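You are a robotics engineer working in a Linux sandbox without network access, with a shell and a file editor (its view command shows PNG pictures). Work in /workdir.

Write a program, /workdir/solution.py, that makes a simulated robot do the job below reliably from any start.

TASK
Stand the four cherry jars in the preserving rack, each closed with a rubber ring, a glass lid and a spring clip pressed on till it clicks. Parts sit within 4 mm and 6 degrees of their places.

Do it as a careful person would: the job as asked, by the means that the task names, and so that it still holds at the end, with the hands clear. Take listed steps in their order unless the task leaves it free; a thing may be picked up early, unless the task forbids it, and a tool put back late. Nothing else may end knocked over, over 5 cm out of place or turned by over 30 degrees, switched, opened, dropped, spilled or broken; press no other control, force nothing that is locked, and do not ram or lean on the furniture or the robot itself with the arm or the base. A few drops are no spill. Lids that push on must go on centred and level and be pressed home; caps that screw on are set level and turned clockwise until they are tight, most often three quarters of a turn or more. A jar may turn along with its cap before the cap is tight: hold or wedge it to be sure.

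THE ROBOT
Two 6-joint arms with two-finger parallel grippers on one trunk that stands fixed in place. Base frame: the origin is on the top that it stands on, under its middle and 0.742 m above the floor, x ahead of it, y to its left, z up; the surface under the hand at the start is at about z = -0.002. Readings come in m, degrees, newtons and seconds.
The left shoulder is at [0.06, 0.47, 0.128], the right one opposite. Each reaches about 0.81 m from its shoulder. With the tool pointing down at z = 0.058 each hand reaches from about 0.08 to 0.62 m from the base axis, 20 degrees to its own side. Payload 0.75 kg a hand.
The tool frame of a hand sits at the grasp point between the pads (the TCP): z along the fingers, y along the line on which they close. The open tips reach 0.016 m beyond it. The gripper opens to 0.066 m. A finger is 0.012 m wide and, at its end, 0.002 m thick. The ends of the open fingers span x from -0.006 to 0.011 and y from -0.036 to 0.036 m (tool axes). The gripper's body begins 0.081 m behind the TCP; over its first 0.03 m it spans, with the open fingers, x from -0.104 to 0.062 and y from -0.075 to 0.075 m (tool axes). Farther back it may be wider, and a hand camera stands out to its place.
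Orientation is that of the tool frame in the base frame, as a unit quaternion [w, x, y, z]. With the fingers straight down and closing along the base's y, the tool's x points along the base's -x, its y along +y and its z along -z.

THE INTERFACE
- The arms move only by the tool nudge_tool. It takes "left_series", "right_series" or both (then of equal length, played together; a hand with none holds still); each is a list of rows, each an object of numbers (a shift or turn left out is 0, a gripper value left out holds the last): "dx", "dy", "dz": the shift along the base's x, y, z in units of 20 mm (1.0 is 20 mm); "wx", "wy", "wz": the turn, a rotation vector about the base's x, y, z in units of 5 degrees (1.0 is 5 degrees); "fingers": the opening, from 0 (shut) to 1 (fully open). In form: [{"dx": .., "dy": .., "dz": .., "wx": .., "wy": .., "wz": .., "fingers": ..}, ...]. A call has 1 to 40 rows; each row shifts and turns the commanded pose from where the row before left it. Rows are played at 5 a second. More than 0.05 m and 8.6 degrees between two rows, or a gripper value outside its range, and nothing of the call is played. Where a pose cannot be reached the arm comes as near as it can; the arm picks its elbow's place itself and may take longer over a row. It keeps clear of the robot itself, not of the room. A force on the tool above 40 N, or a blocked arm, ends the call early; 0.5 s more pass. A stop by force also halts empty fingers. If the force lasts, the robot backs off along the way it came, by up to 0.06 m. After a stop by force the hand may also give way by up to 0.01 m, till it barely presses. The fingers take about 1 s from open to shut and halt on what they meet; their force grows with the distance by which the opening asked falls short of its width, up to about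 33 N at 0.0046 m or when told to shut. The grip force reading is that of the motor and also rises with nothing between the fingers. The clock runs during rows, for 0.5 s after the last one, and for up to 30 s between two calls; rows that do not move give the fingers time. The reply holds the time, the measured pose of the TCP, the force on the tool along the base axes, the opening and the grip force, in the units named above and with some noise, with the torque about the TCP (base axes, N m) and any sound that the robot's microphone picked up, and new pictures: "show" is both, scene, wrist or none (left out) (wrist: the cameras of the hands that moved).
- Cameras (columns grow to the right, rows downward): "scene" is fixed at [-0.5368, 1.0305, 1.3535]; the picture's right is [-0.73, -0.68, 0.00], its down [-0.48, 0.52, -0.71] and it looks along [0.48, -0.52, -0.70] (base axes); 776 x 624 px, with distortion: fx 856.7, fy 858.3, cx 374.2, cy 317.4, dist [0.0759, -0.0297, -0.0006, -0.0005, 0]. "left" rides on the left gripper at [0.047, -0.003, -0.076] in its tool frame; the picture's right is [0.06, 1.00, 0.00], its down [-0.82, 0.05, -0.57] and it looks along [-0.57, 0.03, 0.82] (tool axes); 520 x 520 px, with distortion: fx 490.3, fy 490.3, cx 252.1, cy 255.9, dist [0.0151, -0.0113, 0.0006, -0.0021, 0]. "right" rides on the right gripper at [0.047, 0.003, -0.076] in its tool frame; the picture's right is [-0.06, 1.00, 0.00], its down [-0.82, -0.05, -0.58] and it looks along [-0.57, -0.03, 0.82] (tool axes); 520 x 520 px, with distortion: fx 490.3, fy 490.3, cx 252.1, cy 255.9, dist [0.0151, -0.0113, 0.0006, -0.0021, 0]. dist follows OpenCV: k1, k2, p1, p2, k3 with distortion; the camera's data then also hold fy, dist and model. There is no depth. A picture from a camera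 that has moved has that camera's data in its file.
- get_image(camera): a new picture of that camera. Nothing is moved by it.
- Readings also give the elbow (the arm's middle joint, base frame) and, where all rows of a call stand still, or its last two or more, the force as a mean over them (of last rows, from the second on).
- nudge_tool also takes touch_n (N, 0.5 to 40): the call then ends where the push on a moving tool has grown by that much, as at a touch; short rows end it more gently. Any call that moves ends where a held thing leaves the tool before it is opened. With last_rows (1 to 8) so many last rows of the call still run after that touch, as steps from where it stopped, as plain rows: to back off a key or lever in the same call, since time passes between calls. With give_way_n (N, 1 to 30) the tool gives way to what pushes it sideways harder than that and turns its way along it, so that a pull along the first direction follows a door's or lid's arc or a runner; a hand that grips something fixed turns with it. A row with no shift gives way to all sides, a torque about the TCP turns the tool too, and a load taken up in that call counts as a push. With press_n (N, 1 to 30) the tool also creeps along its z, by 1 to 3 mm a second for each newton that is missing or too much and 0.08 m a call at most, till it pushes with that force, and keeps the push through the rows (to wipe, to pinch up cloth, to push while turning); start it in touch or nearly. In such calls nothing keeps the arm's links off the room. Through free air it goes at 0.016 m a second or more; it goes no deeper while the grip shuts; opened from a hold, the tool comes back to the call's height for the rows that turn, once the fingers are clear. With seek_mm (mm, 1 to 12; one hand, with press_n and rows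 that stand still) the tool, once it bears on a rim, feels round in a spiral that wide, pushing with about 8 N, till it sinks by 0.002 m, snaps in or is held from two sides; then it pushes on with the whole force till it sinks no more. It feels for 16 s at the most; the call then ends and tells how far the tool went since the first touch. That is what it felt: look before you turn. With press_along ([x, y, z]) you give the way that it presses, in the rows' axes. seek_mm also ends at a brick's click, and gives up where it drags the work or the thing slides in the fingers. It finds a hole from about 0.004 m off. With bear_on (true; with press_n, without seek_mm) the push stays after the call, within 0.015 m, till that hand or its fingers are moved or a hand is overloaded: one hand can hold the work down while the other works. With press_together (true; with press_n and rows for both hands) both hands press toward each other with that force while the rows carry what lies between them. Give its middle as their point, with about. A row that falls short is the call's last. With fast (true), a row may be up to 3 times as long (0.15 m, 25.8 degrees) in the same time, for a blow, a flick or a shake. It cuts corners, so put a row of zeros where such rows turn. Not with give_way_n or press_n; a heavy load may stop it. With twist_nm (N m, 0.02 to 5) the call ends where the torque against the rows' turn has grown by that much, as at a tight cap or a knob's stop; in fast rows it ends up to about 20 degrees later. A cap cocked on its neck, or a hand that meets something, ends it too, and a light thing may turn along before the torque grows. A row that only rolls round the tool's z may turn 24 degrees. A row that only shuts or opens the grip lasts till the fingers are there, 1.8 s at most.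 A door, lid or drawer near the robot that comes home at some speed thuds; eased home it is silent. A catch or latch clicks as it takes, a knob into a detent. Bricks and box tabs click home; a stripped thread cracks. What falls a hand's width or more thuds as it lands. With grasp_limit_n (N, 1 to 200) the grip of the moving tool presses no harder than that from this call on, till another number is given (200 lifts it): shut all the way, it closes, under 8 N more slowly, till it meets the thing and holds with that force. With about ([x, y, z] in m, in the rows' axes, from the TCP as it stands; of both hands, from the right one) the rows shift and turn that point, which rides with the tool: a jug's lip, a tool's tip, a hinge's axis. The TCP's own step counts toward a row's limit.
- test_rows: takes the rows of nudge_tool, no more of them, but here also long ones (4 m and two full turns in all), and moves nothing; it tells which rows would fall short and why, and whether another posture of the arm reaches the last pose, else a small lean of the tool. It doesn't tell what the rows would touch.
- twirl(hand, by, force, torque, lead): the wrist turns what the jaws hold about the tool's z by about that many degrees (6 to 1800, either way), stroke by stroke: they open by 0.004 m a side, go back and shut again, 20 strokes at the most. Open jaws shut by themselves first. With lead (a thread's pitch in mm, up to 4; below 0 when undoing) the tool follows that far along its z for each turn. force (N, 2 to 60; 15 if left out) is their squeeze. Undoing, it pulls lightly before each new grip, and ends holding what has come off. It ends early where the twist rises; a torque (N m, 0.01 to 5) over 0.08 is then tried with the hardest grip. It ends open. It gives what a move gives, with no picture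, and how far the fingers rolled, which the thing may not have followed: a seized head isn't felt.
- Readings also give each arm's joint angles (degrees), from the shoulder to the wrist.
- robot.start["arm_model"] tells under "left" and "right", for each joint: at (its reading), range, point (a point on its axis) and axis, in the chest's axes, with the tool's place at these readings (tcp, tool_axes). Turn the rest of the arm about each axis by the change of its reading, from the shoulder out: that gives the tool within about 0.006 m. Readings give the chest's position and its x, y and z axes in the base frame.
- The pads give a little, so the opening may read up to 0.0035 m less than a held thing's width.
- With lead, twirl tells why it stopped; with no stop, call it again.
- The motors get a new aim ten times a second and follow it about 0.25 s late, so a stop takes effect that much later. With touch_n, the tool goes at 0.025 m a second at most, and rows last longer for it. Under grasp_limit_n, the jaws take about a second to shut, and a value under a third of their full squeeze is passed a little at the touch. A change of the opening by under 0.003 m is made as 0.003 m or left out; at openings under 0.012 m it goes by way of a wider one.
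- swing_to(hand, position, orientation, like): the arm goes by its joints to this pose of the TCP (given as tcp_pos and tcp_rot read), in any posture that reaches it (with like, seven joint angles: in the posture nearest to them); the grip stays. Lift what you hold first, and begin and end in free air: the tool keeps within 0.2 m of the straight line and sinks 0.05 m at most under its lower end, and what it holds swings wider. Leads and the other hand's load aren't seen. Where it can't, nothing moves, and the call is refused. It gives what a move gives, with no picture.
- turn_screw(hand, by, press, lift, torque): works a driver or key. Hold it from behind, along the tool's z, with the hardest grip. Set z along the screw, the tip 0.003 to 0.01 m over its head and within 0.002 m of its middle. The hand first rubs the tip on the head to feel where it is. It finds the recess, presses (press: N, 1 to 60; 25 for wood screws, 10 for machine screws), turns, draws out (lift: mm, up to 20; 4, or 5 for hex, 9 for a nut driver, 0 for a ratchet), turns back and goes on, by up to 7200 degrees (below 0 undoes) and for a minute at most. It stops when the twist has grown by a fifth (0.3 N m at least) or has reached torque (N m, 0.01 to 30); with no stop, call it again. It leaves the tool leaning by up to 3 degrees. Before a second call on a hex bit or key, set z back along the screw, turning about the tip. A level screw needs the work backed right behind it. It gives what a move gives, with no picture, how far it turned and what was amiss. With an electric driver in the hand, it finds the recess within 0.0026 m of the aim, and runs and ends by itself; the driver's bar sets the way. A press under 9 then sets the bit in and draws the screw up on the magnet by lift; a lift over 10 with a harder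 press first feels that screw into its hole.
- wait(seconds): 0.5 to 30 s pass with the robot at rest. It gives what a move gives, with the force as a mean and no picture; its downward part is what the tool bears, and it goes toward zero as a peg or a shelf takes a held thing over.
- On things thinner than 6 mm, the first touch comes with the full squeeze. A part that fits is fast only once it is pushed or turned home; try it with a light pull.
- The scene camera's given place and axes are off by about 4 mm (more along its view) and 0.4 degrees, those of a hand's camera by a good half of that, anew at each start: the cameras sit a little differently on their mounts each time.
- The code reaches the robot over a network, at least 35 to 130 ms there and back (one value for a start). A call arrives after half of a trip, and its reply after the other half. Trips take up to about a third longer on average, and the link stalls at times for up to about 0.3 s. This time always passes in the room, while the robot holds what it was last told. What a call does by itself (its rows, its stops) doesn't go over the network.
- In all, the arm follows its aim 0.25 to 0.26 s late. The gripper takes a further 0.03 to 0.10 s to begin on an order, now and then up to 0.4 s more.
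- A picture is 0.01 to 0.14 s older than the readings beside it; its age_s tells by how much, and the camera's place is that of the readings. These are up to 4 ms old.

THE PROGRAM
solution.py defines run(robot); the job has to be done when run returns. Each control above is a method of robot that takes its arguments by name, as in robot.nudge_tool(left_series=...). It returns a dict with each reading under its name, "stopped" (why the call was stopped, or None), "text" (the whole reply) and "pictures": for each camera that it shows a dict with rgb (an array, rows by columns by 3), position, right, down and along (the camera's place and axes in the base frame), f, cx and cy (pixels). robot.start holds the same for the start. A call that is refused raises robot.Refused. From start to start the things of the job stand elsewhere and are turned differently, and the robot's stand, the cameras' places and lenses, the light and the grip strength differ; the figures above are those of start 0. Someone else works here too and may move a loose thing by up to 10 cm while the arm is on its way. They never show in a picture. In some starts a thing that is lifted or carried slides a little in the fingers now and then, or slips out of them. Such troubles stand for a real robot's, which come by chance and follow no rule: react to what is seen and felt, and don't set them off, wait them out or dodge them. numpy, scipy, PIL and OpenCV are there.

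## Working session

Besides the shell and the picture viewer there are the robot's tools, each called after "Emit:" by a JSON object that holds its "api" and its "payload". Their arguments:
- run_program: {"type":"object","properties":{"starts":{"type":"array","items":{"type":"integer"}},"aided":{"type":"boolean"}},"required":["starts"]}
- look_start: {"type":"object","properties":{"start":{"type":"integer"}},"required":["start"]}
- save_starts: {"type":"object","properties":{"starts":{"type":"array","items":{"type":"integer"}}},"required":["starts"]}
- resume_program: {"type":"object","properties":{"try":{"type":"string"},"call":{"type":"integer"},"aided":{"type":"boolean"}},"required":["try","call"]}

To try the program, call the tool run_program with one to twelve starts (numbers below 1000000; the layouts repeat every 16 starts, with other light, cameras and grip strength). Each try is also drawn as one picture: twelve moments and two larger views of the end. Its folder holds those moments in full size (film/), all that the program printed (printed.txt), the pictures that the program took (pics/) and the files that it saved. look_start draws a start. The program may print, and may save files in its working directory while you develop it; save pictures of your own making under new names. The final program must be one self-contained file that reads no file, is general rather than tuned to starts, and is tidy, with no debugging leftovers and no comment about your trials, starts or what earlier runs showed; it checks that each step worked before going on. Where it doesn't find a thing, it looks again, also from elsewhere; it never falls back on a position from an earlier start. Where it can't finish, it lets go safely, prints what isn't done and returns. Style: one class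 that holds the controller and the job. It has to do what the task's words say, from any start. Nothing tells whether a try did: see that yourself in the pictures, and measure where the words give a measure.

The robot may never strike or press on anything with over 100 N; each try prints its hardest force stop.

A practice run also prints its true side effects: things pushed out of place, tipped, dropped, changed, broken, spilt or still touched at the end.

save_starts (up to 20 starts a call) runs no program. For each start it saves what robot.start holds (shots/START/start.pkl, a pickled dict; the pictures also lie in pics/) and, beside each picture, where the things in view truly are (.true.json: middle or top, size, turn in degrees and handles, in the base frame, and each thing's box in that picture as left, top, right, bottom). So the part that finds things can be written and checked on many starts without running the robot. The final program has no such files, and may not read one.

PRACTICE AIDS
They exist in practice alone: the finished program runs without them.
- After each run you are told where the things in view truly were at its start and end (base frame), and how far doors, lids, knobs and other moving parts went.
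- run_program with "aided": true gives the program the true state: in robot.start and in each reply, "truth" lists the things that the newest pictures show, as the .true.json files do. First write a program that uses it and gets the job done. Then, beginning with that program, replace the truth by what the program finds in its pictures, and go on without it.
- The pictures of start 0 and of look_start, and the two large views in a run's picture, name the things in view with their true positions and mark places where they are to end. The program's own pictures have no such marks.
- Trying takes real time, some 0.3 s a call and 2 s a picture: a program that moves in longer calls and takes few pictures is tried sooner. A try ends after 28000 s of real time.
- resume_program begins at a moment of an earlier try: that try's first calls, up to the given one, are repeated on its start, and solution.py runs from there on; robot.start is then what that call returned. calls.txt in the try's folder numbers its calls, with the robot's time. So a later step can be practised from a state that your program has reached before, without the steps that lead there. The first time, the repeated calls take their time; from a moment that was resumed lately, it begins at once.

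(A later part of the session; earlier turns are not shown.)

```bash
cd /workdir && ls && cat build.sh && wc -l src/*.py && ls exp runs | head -120
```

```text
__pycache__
build.sh
exp
lg
mkres.py
pics
runs
shots
solution.py
src
src_024
src_027
start0
tmp
#!/bin/bash
# no arg: final build (note lines stripped); with arg: debug build
cd /workdir
if [ -n "$1" ]; then cat src/[a-y]_*.py exp/dbg.py "$1" > solution.py; else cat src/[a-z]_*.py | grep -v '^ *self\.note(' > solution.py; fi
python3 -m py_compile solution.py
  202 src/a_geom.py
  151 src/b_view.py
  239 src/c_fit.py
   80 src/e_room.py
  119 src/f_parts.py
  680 src/m_ctl.py
    2 src/z_run.py
 1473 total
exp:
_r.py
base.py
c1.py
dbg.py
e1.py
e2.py
e3.py
e4.py
j1.py
j2.py
k1.py
k7.py
t1.py
vis.py
x7.py

runs:
002_start1
003_start7
004_start15
004_start3
004_start7
005_start7
006_start3
006_start7
007_start7
008_start7
009_start7
010_start0
010_start10
010_start12
010_start14
010_start3
010_start4
010_start5
010_start6
011_start1
011_start7
011_start9
012_start1
013_start1
014_start1
015_start1
015_start7
015_start9
016_start9
017_start9
018_start9
019_start9
020_start1
020_start7
020_start9
021_start1
021_start7
021_start9
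022_start0
022_start1
023_start0
023_start1
023_start5
023_start9
024_start16
024_start18
024_start19
024_start20
024_start25
024_start26
024_start28
024_start30
025_start32
025_start33
025_start34
025_start35
025_start37
025_start38
025_start39
025_start40
025_start41
025_start43
025_start45
025_start47
026_start32
026_start35
026_start45
027_start33
027_start34
027_start36
027_start37
027_start38
027_start39
027_start40
027_start41
027_start42
027_start44
027_start46
027_start47
028_start47
```

```bash
cd /workdir && cat src/m_ctl.py | head -420
```

```text
class Preserver:
    """Controls both arms and does the job. A step that goes wrong raises RuntimeError."""

    def __init__(self, robot):
        self.robot = robot
        self.state = dict(robot.start)
        chest = np.array(self.state["chest position"])
        self.arms = {hand: make_arm(self.state["arm_model"][hand], chest) for hand in HANDS}
        for hand, arm in self.arms.items():
            arm.command, arm.synced = self.read_tool(hand), False
            arm.sense, arm.trim, arm.load = np.zeros(6), np.zeros(6), 0.0
            arm.part, arm.parked = None, False
        self.rack = pose((0.35, 0.0, 0.004))
        self.card = pose((0.47, 0.0, -0.004))
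        self.wood = np.zeros(GROUND.shape[:2])
        self.parts, self.stands, self.mirages = [], [], []
        self.stacks = [Record(collar=pose((x, y, 0)), parts=[], clicked=False, failures=0, fumbles=0)
                       for x, y in product((COLLAR_OFFSET, -COLLAR_OFFSET), repeat=2)]
        self.surveys, self.astray, self.inspector, self.heard = 0, True, None, False

    # ------------------------------------------------------------ readings

    def read_tool(self, hand):
        w, x, y, z = self.state[hand + "_tcp_rot"]
        return pose(self.state[hand + "_tcp_pos"], Rotation.from_quat([x, y, z, w]).as_matrix())

    def joints(self, hand):
        return joints_for(self.arms[hand], self.read_tool(hand))

    def tool(self, hand):
        return true_tool(self.arms[hand], self.joints(hand))

    def gap(self, hand):
        return self.state[hand + "_finger_gap"]

    def pushes(self, hand):
        return length(np.multiply(self.state[hand + "_contact_force"], (0.6, 0.6, 1))) > 9

    def look(self, hand):
        view = make_view(self.robot.get_image(camera=hand)["pictures"][hand])
        view.reported, view.joints = view.pose, self.joints(hand)
        view.pose = true_camera(self.arms[hand], view.joints, view.pose)
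        view.hand, view.tool, view.gap = hand, self.tool(hand), self.gap(hand)
        find_edges(view)
        if not self.arms[hand].part:
            votes = wood_votes(view, GROUND + self.rack[2, 3] * UP)
            self.wood += 0.4 * (votes - abs(votes) * self.wood)
        return view

    # ------------------------------------------------------------ what is in the way

    def table(self):
        return self.rack[2, 3] - BOARD

    def level(self, points):
        """The height of the table or the board under these points."""
        return self.table() + BOARD * (sample(self.wood, (points - GROUND[0, 0])[..., :2] / GROUND_STEP) > 0)

    def dip(self, tool, gap):
        """How deep the fingers would reach into the table or a board."""
        tips = apply(tool, finger_points(gap))
        return (self.level(tips) - tips[:, 2]).max()

    def posts(self, *spared):
        """All that stands on the table as upright cylinders, but for the parts at the spared poses."""
        table, (x, y) = self.table(), self.rack[:2, 3]
        posts = [(0, 0, 0.06, 1), (x, y, 0.095, table + 0.024), (x, y, 0.014, table + 0.115)]
        standing = [part for part in self.parts if all(part is not arm.part for arm in self.arms.values())
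                    and all(apart(part.pose, frame) > 0.02 for frame in spared)]
        return np.array(posts + [post for part in standing + self.stands for post in posts_for(part)])

    def supports(self, part):
        """The tops of what a part lies on as cylinders, shrunk so that the fingers may touch them."""
        under = [other for other in self.parts if other is not part and apart(other.pose, part.pose) < 0.02]
        return [(*other.pose[:2, 3], other.kind.core / 1000 - 0.003, top_of(other) - 0.003) for other in under]

    def room(self, hand, tool, gap, posts, carried=()):
        """The distance that the gripper and the points that it carries keep from everything."""
        body = np.vstack([GRIPPER, *carried])
        whole = np.vstack([body, finger_points(gap)])
        return min(clearance(apply(tool, whole), posts, self.card), own_room(self.arms[hand], tool, whole),
                   apply(tool, body)[:, 2].min() - self.table() - BOARD)

    def strain(self, hand, tools, gap, posts):
        """A cost for how near these tool poses come to joint ends and to things; infinite if too near."""
        play = min(joint_room(self.arms[hand], tool) for tool in tools)
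        if play < 2 or SIDE[hand] * (tools[0] - self.rack)[1, 3] < -0.14:
            return np.inf
        room = min(self.room(hand, tool, gap, posts) for tool in tools)
        return np.inf if room < 0.002 else (max(12 - play, 0) / 5) ** 2 + (max(0.018 - room, 0) / 0.006) ** 2

    def spots(self, near):
        """Free, even places on which to set a part down."""
        points = GROUND.copy()
        points[..., 2] = self.level(GROUND)
        margin = ndimage.distance_transform_edt(self.wood > 0) + ndimage.distance_transform_edt(self.wood < 0)
        between_arms = (abs(GROUND[..., :2] - (0.22, 0)) < (0.12, 0.3)).all(2)
        on_board = (self.wood > 0) & (abs(GROUND[..., :2] - (0.35, 0)) < (0.2, 0.5)).all(2)
        points = points[(margin * GROUND_STEP > 0.045) & (between_arms | on_board)][::7]
        posts, spots = self.posts(near), []
        for middle, count in ((near, 5), (pose((0.2, 0, 0)), 8)):
            for point in points[np.argsort(length(points - middle[:3, 3]))]:
                alone = len(spots) < count and all(length(point - spot) > 0.085 for spot in spots)
                if alone and clearance(point[None], posts, self.card) > 0.05:
                    spots.append(point)
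        return spots

    # ------------------------------------------------------------ motion

    def send(self, hand, commands):
        """Plays commanded poses as rows."""
        arm, rows = self.arms[hand], []
        for command in commands:
            shift, turn = (command - arm.command)[:3, 3], turn_between(arm.command, command)
            count = int(max(length(shift) / 0.045, length(turn) / 8.3)) + 1
            steps = np.r_[shift / 0.02, turn / 5] / count
            rows += [dict(zip(("dx", "dy", "dz", "wx", "wy", "wz"), steps.tolist()))] * count
            arm.command, arm.parked = command, False
        for first in range(0, len(rows), 40):
            self.play(hand, rows[first:first + 40])

    def play(self, hand, rows, **options):
        self.state = self.robot.nudge_tool(**{hand + "_series": rows}, **options)
        self.heard |= "snap" in self.state["text"] or "click" in self.state["text"]
        if self.state["stopped"] or "out of reach" in self.state["text"]:
            for either, arm in self.arms.items():
                arm.command, arm.synced = self.read_tool(either), False
            raise RuntimeError(self.state["stopped"] or "a pose was out of reach")

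    def follow(self, hand, path):
        """Moves through joint readings, leading each joint by its sag and friction."""
        arm, last, commands = self.arms[hand], self.joints(hand), []
        for joints in path:
            sense = np.clip(arm.sense + (joints - last) / 0.03, -1, 1)
            if not commands and np.abs(sense - arm.sense)[1:3].max() > 1:
                commands.append(lead_pose(arm, last + arm.trim, sense, arm.load))
            commands.append(lead_pose(arm, joints + arm.trim, sense, arm.load))
            arm.sense, last = sense, joints
        self.send(hand, commands)

    def line(self, hand, goal, step=0.008):
        self.follow(hand, straight_path(self.arms[hand], self.tool(hand), goal, step))

    def settle(self, hand, goal, tolerance=0.001):
        """Trims the command until the tool rests at `goal` or bears on something."""
        arm = self.arms[hand]
        for _ in range(4):
            miss = (self.tool(hand) - goal)[:3, 3]
            if length(miss * (1, 1, 0.5)) < tolerance or self.pushes(hand) and miss[2] > -0.001:
                break
            arm.trim += 0.5 * np.clip(nearest_joints(arm, goal) - self.joints(hand), -1, 1)
            self.line(hand, goal)

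    def sync(self, hand):
        """Commands the present pose outright, so that the command is known exactly again."""
        arm, joints = self.arms[hand], nearest_joints(self.arms[hand], self.tool(hand))
        command = lead_pose(arm, joints, arm.sense, arm.load)
        x, y, z, w = Rotation.from_matrix(command[:3, :3]).as_quat().tolist()
        like = np.insert(joints * [-SIDE[hand], 1, 1, -SIDE[hand], 1, -SIDE[hand]], 2, 0)
        self.state = self.robot.swing_to(hand=hand, position=command[:3, 3].tolist(),
                                         orientation=[w, x, y, z], like=like.tolist())
        arm.command, arm.synced = command, True

    def travel(self, hand, goal):
        """Goes up, across by the joints and down, no higher than it takes to stay clear."""
        arm = self.arms[hand]
        if not arm.synced:
            self.sync(hand)
        arm.trim = np.zeros(6)
        ends, posts, ways = (self.tool(hand), goal), self.posts(), []
        carried = [apply(arm.held, arm.part.kind.hull)] if arm.part else []
        for level in min(ends[0][2, 3], goal[2, 3]) + np.arange(0, 0.3, 0.015):
            first, last = (aloft(arm, end, level) if level > end[2, 3] + 0.01 else end for end in ends)
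            across = joint_path(nearest_joints(arm, first), nearest_joints(arm, last))
            room = min(self.room(hand, true_tool(arm, joints), self.gap(hand), posts, carried) for joints in across)
            ways.append((room - 0.01 * level, straight_path(arm, ends[0], first) + across[::3] + 2 * across[-1:]
                         + straight_path(arm, last, goal, 0.02)))
            if room > 0.022:
                break
        self.follow(hand, max(ways, key=itemgetter(0))[1] + [nearest_joints(arm, goal)])

    def fingers(self, hand, gap, force=200):
        self.play(hand, [{"fingers": float(np.clip(gap / OPEN, 0, 1))}, {"dx": 0.0}], grasp_limit_n=force)

    def park(self, hand):
        """Draws an arm back to its own side, from where its camera overlooks the rack."""
        arm = self.arms[hand]
        if not arm.parked:
            towards = pose(self.rack[:3, 3], (0, 0, bearing(arm, self.rack[:3, 3])))
            self.travel(hand, towards @ downward((-0.3, 0, 0.28)))
            arm.parked, arm.synced = True, False

    # ------------------------------------------------------------ calibration on the rack

    def fit_errors(self, sightings):
        """Finds the arms' errors and the rack's pose that make the sightings agree; counts those that don't."""
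        def misfit(values):
            self.rack = pose(values[:3] / 1000, (0, 0, values[3]))
            for hand, errors in zip(HANDS, values[4:].reshape(2, -1)):
                self.arms[hand].errors = errors * ERROR_SPREAD
            terms = [values[4:]]
            for view, seen in sightings:
                rack = true_camera(self.arms[view.hand], view.joints, view.reported) @ seen
                terms += [turn_between(self.rack, rack) / 0.05, (rack - self.rack)[:3, 3] / 0.0002]
            return np.concatenate(terms)

        yaw = turn_between(np.eye(4), self.rack)[2]
        start = np.r_[self.rack[:3, 3] * 1000, yaw, np.zeros(2 * len(ERROR_SPREAD))]
        misses = misfit(descend(misfit, descend(misfit, start, 1, np.inf), 4, trusted=len(start) - 4))
        return (abs(misses[len(start) - 4:]).reshape(-1, 6).max(1) > 12).sum()

    def sight_rack(self, hand, sightings):
        view = self.look(hand)
        for shift in ((0, 0, 0), (0, 0.12, 0), (0, -0.12, 0), (0.12, 0, 0), (-0.12, 0, 0)):
            found = find_rack(view, self.rack[:3, 3] + shift)
            if found and (found.sure or not sightings):
                self.rack = found.pose
            if found and found.sure:
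                sightings.append((view, inverse(view.pose) @ found.pose))
                break

    def calibrate(self):
        """Learns both arms' errors, and where rack and card stand, from the rack's pattern of holes."""
        for hand in sorted(HANDS, key=lambda hand: SIDE[hand] * self.tool(hand)[1, 3]):
            self.park(hand)
        for aside in (0, 12, -12):
            sightings = []
            for hand in HANDS:
                for distance, yaw, lean, roll in CALIBRATION_VIEWS:
                    middle, side = self.rack[:3, 3], SIDE[hand]
                    heading = bearing(self.arms[hand], middle) + side * (yaw + aside)
                    self.travel(hand, viewpoint(middle, distance, heading, lean, side * roll))
                    self.sight_rack(hand, sightings)
                self.park(hand)
            self.sight_rack(HANDS[0], sightings)
            views = [view for view, _ in sightings]
            if all(sum(view.hand == hand for view in views) >= 6 for hand in HANDS):
                if self.fit_errors(sightings) <= 2:
                    behind = [self.rack[:3, 3] + (x, y, -BOARD) for x in (0.14, 0.22) for y in (-0.08, 0, 0.08)]
                    self.card = candidates(CARD, views, behind)[0][1]
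                    return
        raise RuntimeError("the rack could not be measured")

    # ------------------------------------------------------------ finding things

    def loose(self, *kinds):
        seated = [id(part) for stack in self.stacks for part in stack.parts]
        return [part for kind in kinds for part in self.parts if part.kind is kind and id(part) not in seated]

    def lying_on(self, stack):
        """The loose parts that lie where the next part of a stack belongs."""
        top = raised(self.rack @ stack.collar, 0.045 if stack.parts else -0.003)
        return [part for part in self.loose(*KINDS) if apart(part.pose, top) < 0.05 and part.pose[2, 3] > top[2, 3]]

    def survey(self):
        """Looks over both sides of the table, each time from other places, and lists the loose parts."""
        aside, lean = ((0, -10), (10, 0), (-10, -5))[self.surveys % 3]
        self.surveys, views = self.surveys + 1, []
        for hand in sorted(HANDS, key=lambda hand: self.arms[hand].parked):
            self.free_hand(hand)
            for radius, turn in SURVEY_VIEWS:
                waist = pose((*self.arms[hand].shoulder[:2], 0), (0, 0, SIDE[hand] * (turn + aside)))
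                self.travel(hand, waist @ downward((radius, 0, 0.25), 0, lean))
                views.append(self.look(hand))
            views += self.close_views(hand, apply(self.rack, 0.055 * UP), 0.25) if self.parts else []
            self.park(hand)
            views.append(self.look(hand))
        self.track_rack(in_sight(views, self.rack))
        places = box_points((20, 580), (-600, 600), (0, 0), step=80) + (self.table() + BOARD / 2) * UP
        if self.parts:
            places = np.vstack([places, self.rack[:3, 3] + RACK_PLACES])
        self.parts = [part for stack in self.stacks for part in stack.parts]
        for kind in KINDS:
            missing = len(self.stacks) - sum(part.kind is kind for part in self.parts)
            found = find_parts(kind, views, places, len(self.stacks), self.vacancy(kind)) if missing else []
            found = [(score / (1 + sum(apart(frame, mirage) < 0.02 for mirage in self.mirages)), frame)
                     for score, frame in found if score > kind.least / 2]
            self.note("survey", kind.name, *["%.2f@%.0f,%.0f,%.0f/%.0f" % (score, *frame[:3, 3] * 1000, angle(frame[:3, 2], UP)) for score, frame in found[:missing + 2]])
            for _, frame in sorted(found, key=itemgetter(0), reverse=True)[:missing]:
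                self.parts.append(Record(kind=kind, pose=frame, rank=apart(frame, self.rack), hemmed=False))
        self.astray = False

    def vacancy(self, kind, spared=None):
        """A test of whether a part of this kind could be at a pose: not on the card, the robot or a known part."""
        rivals = [part for part in self.parts if part.kind is kind] + self.loose(*KINDS)
        posts = np.array([(0, 0, 0.05, 1)] + [(*part.pose[:2, 3], 0.015, 1) for part in rivals if part is not spared])
        return lambda frame: clearance(frame[None, :3, 3], posts, self.card) > 0.005

    def free_hand(self, hand):
        """Makes way for an empty hand, and opens it so that its camera sees."""
        self.park(OTHER[hand])
        if self.gap(hand) < OPEN - 0.003:
            self.fingers(hand, OPEN)

    def close_views(self, hand, target, distance):
        """Two pictures of a place, from its left and from its right."""
        self.free_hand(hand)
        arm, posts, options = self.arms[hand], self.posts(), []
        for farther, yaw, lean in product((0, 0.04, 0.09), range(-75, 76, 25), (-15, 0, 15)):
            pair = [viewpoint(target, distance + farther, bearing(arm, target) + yaw, lean, roll) for roll in (21, -21)]
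            cost = 25 * farther + (yaw / 50) ** 2 + (lean / 15) ** 2 + 0.5 * CHANCE.random()
            options.append((min(self.strain(hand, pair, OPEN, posts), 100 - 100 * farther) + cost, pair))
        views = []
        for tool in sorted(min(options, key=itemgetter(0))[1], key=lambda tool: apart(tool, self.tool(hand))):
            self.travel(hand, tool)
            views.append(self.look(hand))
        arm.synced = False
        return views

    def locate(self, hand, part):
        """Measures a loose part from close by."""
        kind, views = part.kind, self.close_views(hand, part.pose[:3, 3], 0.2)
        places = [np.r_[part.pose[:2, 3], self.table() + BOARD / 2], part.pose[:3, 3] - kind.rests[0][0] / 1000 * UP]
        is_vacant, tumbled, found = self.vacancy(kind, part), altered(kind, rests=kind.rests + kind.tilts), []
        for frame in [part.pose] + [frame for _, frame in find_parts(tumbled, views, places, 1, is_vacant)[:1]]:
            for _ in range(2):
                score, frame = measure(kind, views, frame, (6, 6, 6, 14, 14, 14), 30)
            found.append((is_vacant(frame) * score, frame))
        score, frame = max(found, key=itemgetter(0))
        self.note("locate", kind.name, score=score, frame=frame)
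        if score < kind.least:
            self.mirages.append(part.pose)
            self.astray = True
            raise RuntimeError(f"a {kind.name} is not where it was seen")
        part.pose, stand = frame, pose((*frame[:2, 3], self.table() + STAND.height))
        if kind is RING and abs(frame - stand)[2, 3] < 0.0015 and angle(frame[:3, 2], UP) < 3:
            self.stands = [other for other in self.stands if apart(other.pose, stand) > 0.06]
            self.stands.append(Record(kind=STAND, pose=stand))

    def track_rack(self, views):
        """Follows the rack with all that sits in it, and tells how far it has moved."""
        pieces = [(stack.parts[-1].kind.outline, inverse(self.rack) @ stack.parts[-1].pose) if stack.parts
                  else (COLLAR, stack.collar) for stack in self.stacks]
        outline = joined_shape(pieces + [(PLATE, pose())])
        whole = Record(outline=joined_shape([(outline, pose(turn=self.rack[:3, :3]))]), tint=FREE,
                       tinted=np.zeros((1, 3)), longest=9, rests=[(0, 0, 80)], step=8)
        places = self.rack[:3, 3] + box_points((-80, 80), (-80, 80), (0, 0), step=80)
        starts = [frame @ pose(turn=self.rack[:3, :3]) for _, frame in candidates(whole, views, places)[:3]]
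        fits = [fit_outline(outline, views, start, (9, 9, 0.01, 0.01, 0.01, 9)) for start in [self.rack] + starts]
        frame, share = max(fits, key=itemgetter(1))
        if share < 1.2 * fits[0][1]:
            frame, share = fits[0]
        shift = apart(frame, self.rack) + np.radians(length(turn_between(self.rack, frame))) * 0.06
        self.note("rack", share=share, step=difference(self.rack, frame))
        if share < 0.2:
            return 0.0
        for stack in self.stacks:
            for part in stack.parts:
                part.pose = frame @ inverse(self.rack) @ part.pose
        self.rack = frame
        return shift

    def seat(self, stack):
        """Where the next part of a stack belongs; clips lie across the rack as the card shows."""
        below = stack.parts[-1].pose if stack.parts else self.rack @ stack.collar
        height = self.rack[2, 3] + KINDS[len(stack.parts)].seat / 1000
        return pose((*below[:2, 3], height), self.rack[:3, :3]) @ turned(z=90)

    def inspect(self, hand):
        """Measures the top part of each stack; one that does not sit right counts as loose again."""
        doubtful = [stack for stack in self.stacks if stack.parts and not self.lying_on(stack)]
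        for distance in (0.25, 0.22):
            views = self.close_views(hand, apply(self.rack, 0.055 * UP), distance)
            self.track_rack(views)
            doubtful = [stack for stack in doubtful if not self.sits_right(stack, views)]
            if not doubtful:
                break
        self.inspector = None if doubtful else hand
        for stack in doubtful:
            stack.parts, stack.clicked = stack.parts[:-1], False
        if doubtful:
            raise RuntimeError("a part does not sit in its place")

    def sits_right(self, stack, views):
        """Whether the top part is in its seat, and shows more plainly than the part that it covers."""
        *under, part = stack.parts
        kind, seat = part.kind, self.seat(altered(stack, parts=under))
        score, part.pose = measure(kind, views, seat, (4, 4, 3, 4, 4, 8), 12)
        bare = measure(under[-1].kind, views, under[-1].pose, (2, 2, 0.5, 1, 1, 1))[0] if under else 0
        self.note("sits", kind.name, score=score, bare=bare, off=misplacement(kind, part.pose, seat), frame=part.pose)
        return score > max(kind.least / 3, 0.7 * bare) and (stack.clicked or is_seated(part, seat))

    # ------------------------------------------------------------ planning a move

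    def best_turn(self, hand, kind, grip, frame, posts):
        """Of the poses that are the same for a part, the one easiest for a grip, and its cost."""
        options, best = [], (np.inf, frame)
        for turn in kind.turns:
            tool = frame @ turn @ grip.pose
            if tool[2, 2] < -0.3 and abs(tool[2, 1]) < 0.6:
                options.append((grip.cost + (tool[2, 1] / 0.12) ** 2 + 5 * (1 + tool[2, 2]), frame @ turn, tool))
        for cost, way, tool in sorted(options, key=itemgetter(0)):
            if cost < best[0]:
                cost += self.strain(hand, [tool, tool @ BACK, raised(tool, 0.03)], grip.opening, posts)
            if cost < best[0]:
                cost += sum(np.clip(self.dip(tool, grip.opening + wider) / 0.0015, 0, 3) ** 2 for wider in (0, 0.024))
                best = min(best, (cost, way), key=itemgetter(0))
        return best

    def plan(self, part, seat, chance):
        """The hand, grip and pick pose of the next move, and the pose on a spot that it leads to,
        or None if it leads straight to the seat."""
        kind, ways, posts = part.kind, list(product(HANDS, part.kind.grips)), self.posts(part.pose, seat)
        around = np.vstack([posts, *self.supports(part)])

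        def costs(frames, obstacles=posts):
            table = np.array([[self.best_turn(hand, kind, grip, frame, obstacles)[0] for hand, grip in ways]
                              for frame in frames]).reshape(-1, len(ways))
            return table + chance * CHANCE.random(table.shape)

        goals = [None]
        picks, places = costs([part.pose], around), costs([seat]) + [0 if grip.seats else np.inf for _, grip in ways]
        if (picks + places).min() > DETOUR + chance:
            goals += [pose(spot) @ stance for spot in self.spots(part.pose) for stance in stances(kind.lays, 30)]
            places = np.vstack([places, costs(goals[1:])])
        ahead = np.r_[0, np.full(len(goals) - 1, np.inf)][:, None]
        for _ in range(3):
            ahead[1:, 0] = DETOUR + (places[1:] + (places + ahead).min(0)).min(1)
        totals = picks + places + ahead
        if not np.isfinite(totals.min()):
```

```bash
cd /workdir && sed -n 420,700p src/m_ctl.py
```

```text
        if not np.isfinite(totals.min()):
            part.hemmed = True
            raise RuntimeError(f"a {kind.name} cannot be reached")
        goal, way = np.unravel_index(totals.argmin(), totals.shape)
        hand, grip = ways[way]
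        self.note("plan", kind.name, hand, way % len(kind.grips), cost=(picks[0, way], places[goal, way], ahead[goal, 0]), goals=len(goals), frame=seat if goal == 0 else goals[goal])
        return hand, grip, self.best_turn(hand, kind, grip, part.pose, around)[1], goals[goal]

    # ------------------------------------------------------------ handling

    def creep(self, hand, goal, tolerance=0.001):
        """Goes slowly to a pose nearby, and tells how far above it the tool came to rest."""
        self.line(hand, goal, 0.005)
        self.settle(hand, goal, tolerance)
        return (self.tool(hand) - goal)[2, 3]

    def holds(self, hand):
        return abs(self.gap(hand) - self.arms[hand].grip.width) < 0.004

    def take(self, hand, part, grip):
        arm, kind = self.arms[hand], part.kind
        self.free_hand(hand)
        self.travel(hand, part.pose @ grip.pose @ BACK)
        frame, share = fit_outline(kind.outline, [self.look(hand)], part.pose, (2, 2, 0.2, 0.2, 0.2, 1), reaches=(4, 3, 2, 2, 2))
        self.note("pre", share=share, step=difference(part.pose, frame))
        if share < 0.08 or apart(frame, part.pose) > 0.004:
            self.astray = True
            raise RuntimeError(f"the {kind.name} has been moved")
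        part.pose, goal = frame, frame @ grip.pose
        if grip.opening < OPEN:
            self.fingers(hand, grip.opening)
        self.creep(hand, goal @ pose((0, 0, -0.016)), 0.0015)
        if self.creep(hand, goal, 0.0008) > (0.003 if self.pushes(hand) else 0.004):
            raise RuntimeError(f"the fingers do not get round the {kind.name}")
        self.fingers(hand, grip.shut, grip.force)
        arm.grip, origin = grip, self.tool(hand)
        if not self.holds(hand):
            raise RuntimeError(f"the {kind.name} is not between the fingers")
        meant = inverse(grip.pose)
        arm.held = moved(meant, difference(meant, inverse(origin) @ part.pose) * (1, 0, 1, 0, 1, 0))
        arm.part, arm.load = part, 1.3 * (kind is JAR)
        for height in (0.004, 0.008, 0.012, 0.028):
            if grip.shut and self.state[hand + "_finger_force"] > 2:
                raise RuntimeError(f"the {kind.name} is squeezed")
            self.line(hand, raised(origin, height), 0.005)

    def check_hold(self, hand, views):
        """Measures how the part lies in the fingers, in which it may have slid or swung."""
        arm, kind = self.arms[hand], self.arms[hand].part.kind
        views = [altered(view, pose=inverse(self.tool(hand)) @ view.pose) for view in views]
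        steady, steady_share = fit_outline(kind.outline, views, arm.held, (1, 0.5, 0.5, 0.3, 0.3, 0.3))
        slips = [turned(y=swing) for swing in (0, 0, 15, -15, 30, -30)]
        slips += [pose(0.012 * way) for way in (UP, -self.tool(hand)[2, :3])]
        fits = [refine(kind.outline, views, slip @ arm.held, SLIP_SPREAD, 5) for slip in slips]
        slid, share = refine(kind.outline, views, max(fits, key=itemgetter(1))[0], SLIP_SPREAD)
        self.note("held", kind.name, share=share, step=difference(arm.held, slid), before=steady_share, step0=difference(arm.held, steady)[:3], frame=self.tool(hand) @ slid)
        if not self.holds(hand) or kind is RING and max(share, steady_share) < 0.15:
            arm.part, self.astray = None, True
            raise RuntimeError(f"the {kind.name} has slipped out")
        if arm.grip.seats and max(share, steady_share) > 0.16:
            arm.held = slid if share > 1.25 * steady_share else steady

    def let_go(self, hand, frame):
        arm = self.arms[hand]
        arm.part.pose = frame
        self.fingers(hand, arm.grip.opening)
        arm.part, arm.load = None, 0.0
        self.line(hand, self.tool(hand) @ BACK)

    def bring(self, hand, target, hover):
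        """Carries the held part to over a target, and gives the target as it suits the grip."""
        arm = self.arms[hand]
        for _ in range(3):
            cost, target = self.best_turn(hand, arm.part.kind, arm.grip, target, self.posts(target))
            if not np.isfinite(cost):
                raise RuntimeError(f"the place for the {arm.part.kind.name} cannot be reached")
            self.travel(hand, raised(target, hover + 0.008) @ inverse(arm.held))
            views = [self.look(hand), self.look(OTHER[hand])]
            self.check_hold(hand, views[:1] + in_sight(views[1:], target))
            if length(difference(inverse(arm.grip.pose), arm.held)) < 8:
                break
            arm.grip = altered(arm.grip, pose=inverse(arm.held))
        return target, views[1:]

    def set_down(self, hand, target):
        arm = self.arms[hand]
        target, _ = self.bring(hand, target, 0.012 + arm.part.kind.drop / 1000)
        goal = target @ inverse(arm.held)
        self.creep(hand, raised(goal, max(self.dip(goal, arm.grip.opening) + 0.001, 0)))
        self.let_go(hand, target)

    def put_on(self, hand, stack):
        """Lowers the held part into its seat, and tries again a little aside where it catches."""
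        arm, kind = self.arms[hand], self.arms[hand].part.kind
        for attempt in range(4):
            target, overview = self.bring(hand, self.seat(stack), kind.hover / 1000)
            if self.rack_has_moved(overview):
                continue
            tips = apply(inverse(arm.held), finger_points(arm.grip.width))[:, 2].min()
            aside = CHANCE.normal(0, 0.0006 * attempt, 2)
            goal = pose((*aside, max(kind.ledge / 1000 - tips, kind.drop / 1000))) @ target @ inverse(arm.held)
            self.creep(hand, raised(goal, kind.hover / 1000 - 0.003))
            if self.creep(hand, goal, 0.0012) < 0.003:
                stack.parts.append(arm.part)
                return self.let_go(hand, target)
            self.line(hand, raised(goal, kind.hover / 1000 + 0.008))
        raise RuntimeError(f"the {kind.name} does not go into its place")

    def rack_has_moved(self, views):
        """Follows the rack only if these distant views show that it has clearly been moved."""
        known, poses = self.rack, [part.pose for part in self.parts]
        if self.track_rack(views) > 0.005:
            return True
        self.rack = known
        for part, frame in zip(self.parts, poses):
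            part.pose = frame
        return False

    def press(self, stack):
        """Pushes on the clip's middle with shut fingertips, harder and harder until it clicks."""
        top = apply(stack.parts[-1].pose, 0.0114 * UP)
        posts, options = self.posts(pose(top)), []
        for hand, yaw, lean in product(HANDS, range(0, 360, 15), (0, 10, 20, 30)):
            tool = downward(top, yaw, lean) @ pose(-PAD - (0.004 * (lean > 0), 0, 0))
            cost = self.strain(hand, [tool, raised(tool, 0.03)], 0, posts) + (lean / 12) ** 2
            options.append((cost + 2 * self.arms[hand].parked, hand, tool))
        _, hand, goal = min(options, key=itemgetter(0))
        self.park(OTHER[hand])
        self.fingers(hand, 0)
        self.travel(hand, raised(goal, 0.025))
        self.creep(hand, raised(goal, 0.008))
        self.line(hand, goal, 0.003)
        for push in range(8, 41, 4):
            self.arms[hand].load = -push
            self.line(hand, goal)
            self.note("push", push, self.heard, step=difference(goal, self.tool(hand)), force=self.state[hand + "_contact_force"])
            stack.clicked = self.heard
            if self.heard and push >= 16 or self.state[hand + "_contact_force"][2] > 33:
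                break
        self.arms[hand].load = 0.0
        self.line(hand, goal)
        stack.clicked = self.heard
        self.line(hand, raised(goal, 0.06))
        self.inspect(hand)
        if not stack.clicked:
            stack.parts.pop()
            raise RuntimeError("a clip does not click")

    def recover(self):
        """Puts back what is still held, and draws the hands clear."""
        for hand, arm in self.arms.items():
            if arm.parked:
                continue
            arm.load, arm.trim = max(arm.load, 0), np.zeros(6)
            if arm.part and self.holds(hand):
                origin = arm.part.pose @ inverse(arm.held)
                if apart(self.tool(hand), origin) > 0.005:
                    self.line(hand, raised(self.tool(hand), 0.02))
                    self.travel(hand, raised(origin, 0.03))
                self.creep(hand, origin, 0.002)
                self.let_go(hand, arm.part.pose)
            else:
                self.astray |= arm.part is not None
                arm.part, arm.load = None, 0.0
                self.line(hand, raised(self.tool(hand), 0.001))
                self.fingers(hand, self.gap(hand) + 0.011)
                if self.tool(hand)[2, 3] < self.table() + 0.11:
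                    self.line(hand, self.tool(hand) @ BACK)

    # ------------------------------------------------------------ the job

    def nearer_hand(self, frame):
        return min(HANDS, key=lambda hand: apart(frame, pose(self.arms[hand].shoulder)))

    def in_the_way(self, part, stack):
        """A loose part that has to be set aside before this one can go onto the stack, or None."""
        others = [other for other in self.loose(*KINDS) if part.hemmed and apart(other.pose, part.pose) < 0.09]
        others = [other for other in self.lying_on(stack) + others if other is not part]
        return min(others, key=lambda other: apart(other.pose, part.pose), default=None)

    def set_aside(self, part, away_from):
        self.locate(self.nearer_hand(part.pose), part)
        spots = [spot for spot in self.spots(part.pose) if apart(pose(spot), away_from) > 0.1]
        if not spots:
            raise RuntimeError(f"there is no room to set a {part.kind.name} aside")
        aside = pose(spots[0]) @ stances(part.kind.rests, 30)[0]
        hand, grip, part.pose, between = self.plan(part, aside, 1)
        self.take(hand, part, grip)
        self.set_down(hand, aside if between is None else between)

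    def advance(self, stack):
        """Makes one move toward the next part of a stack."""
        if len(stack.parts) == len(KINDS):
            return self.press(stack)
        kind = KINDS[len(stack.parts)]
        if self.astray or not self.loose(kind):
            self.survey()
        if not self.loose(kind):
            raise RuntimeError(f"no {kind.name} is to be seen")
        choice = [part for part in self.lying_on(stack) if part.kind is kind] or self.loose(kind)
        part = min(choice, key=lambda part: part.rank)
        obstacle, part.hemmed = self.in_the_way(part, stack), False
        if obstacle:
            return self.set_aside(obstacle, part.pose)
        part.rank = max(part.rank, -0.5) + 1
        hand = self.nearer_hand(part.pose)
        if self.inspector != hand:
            self.inspect(hand)
        self.locate(hand, part)
        if kind is not CLIP and is_seated(part, self.seat(stack)):
            return stack.parts.append(part)
        hand, grip, part.pose, spot = self.plan(part, self.seat(stack), stack.fumbles)
        stack.fumbles += 1
        self.take(hand, part, grip)
        if spot is None:
            self.heard, self.inspector = False, None
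            self.put_on(hand, stack)
            self.inspect(hand)
            stack.failures *= kind is CLIP
        else:
            self.set_down(hand, spot)
            part.rank = -1
        stack.fumbles = 0

    def next_stack(self):
        """Of the stacks that lag behind, the one farthest from where its next part lies."""
        def order(stack):
            level = len(stack.parts) % len(KINDS)
            sources = [part.pose for part in self.loose(KINDS[level])]
            shoulders = [pose(self.arms[self.nearer_hand(source)].shoulder) for source in sources]
            return len(stack.parts) < len(KINDS), level, -sum(apart(self.rack @ stack.collar, at) for at in shoulders)

        return min((stack for stack in self.stacks if not stack.clicked and stack.failures < 8), key=order, default=None)

    def attempt(self, step, *arguments):
        """Runs a step, and tells whether it went well."""
        try:
            step(*arguments)
        except (RuntimeError, self.robot.Refused) as trouble:
            print(f"{self.state['time']:.0f} s: {trouble}")
            self.note("TROUBLE", trouble)
            return False
        return True

    def work(self):
        if any(self.attempt(self.calibrate) for _ in range(2)):
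            self.attempt(self.survey)
            for _ in range(90):
                stack = self.next_stack()
                if stack is None:
                    break
                if not self.attempt(self.advance, stack):
                    stack.failures += 1
                    any(self.attempt(self.recover) for _ in range(3))
        for hand in HANDS:
            self.attempt(self.park, hand)
        for number, stack in enumerate(self.stacks, 1):
            lacking = [kind.name for kind in KINDS[len(stack.parts):]] + ["the click"]
            print(f"Jar {number}: " + ("closed" if stack.clicked else "NOT DONE, it lacks " + ", ".join(lacking)))
```

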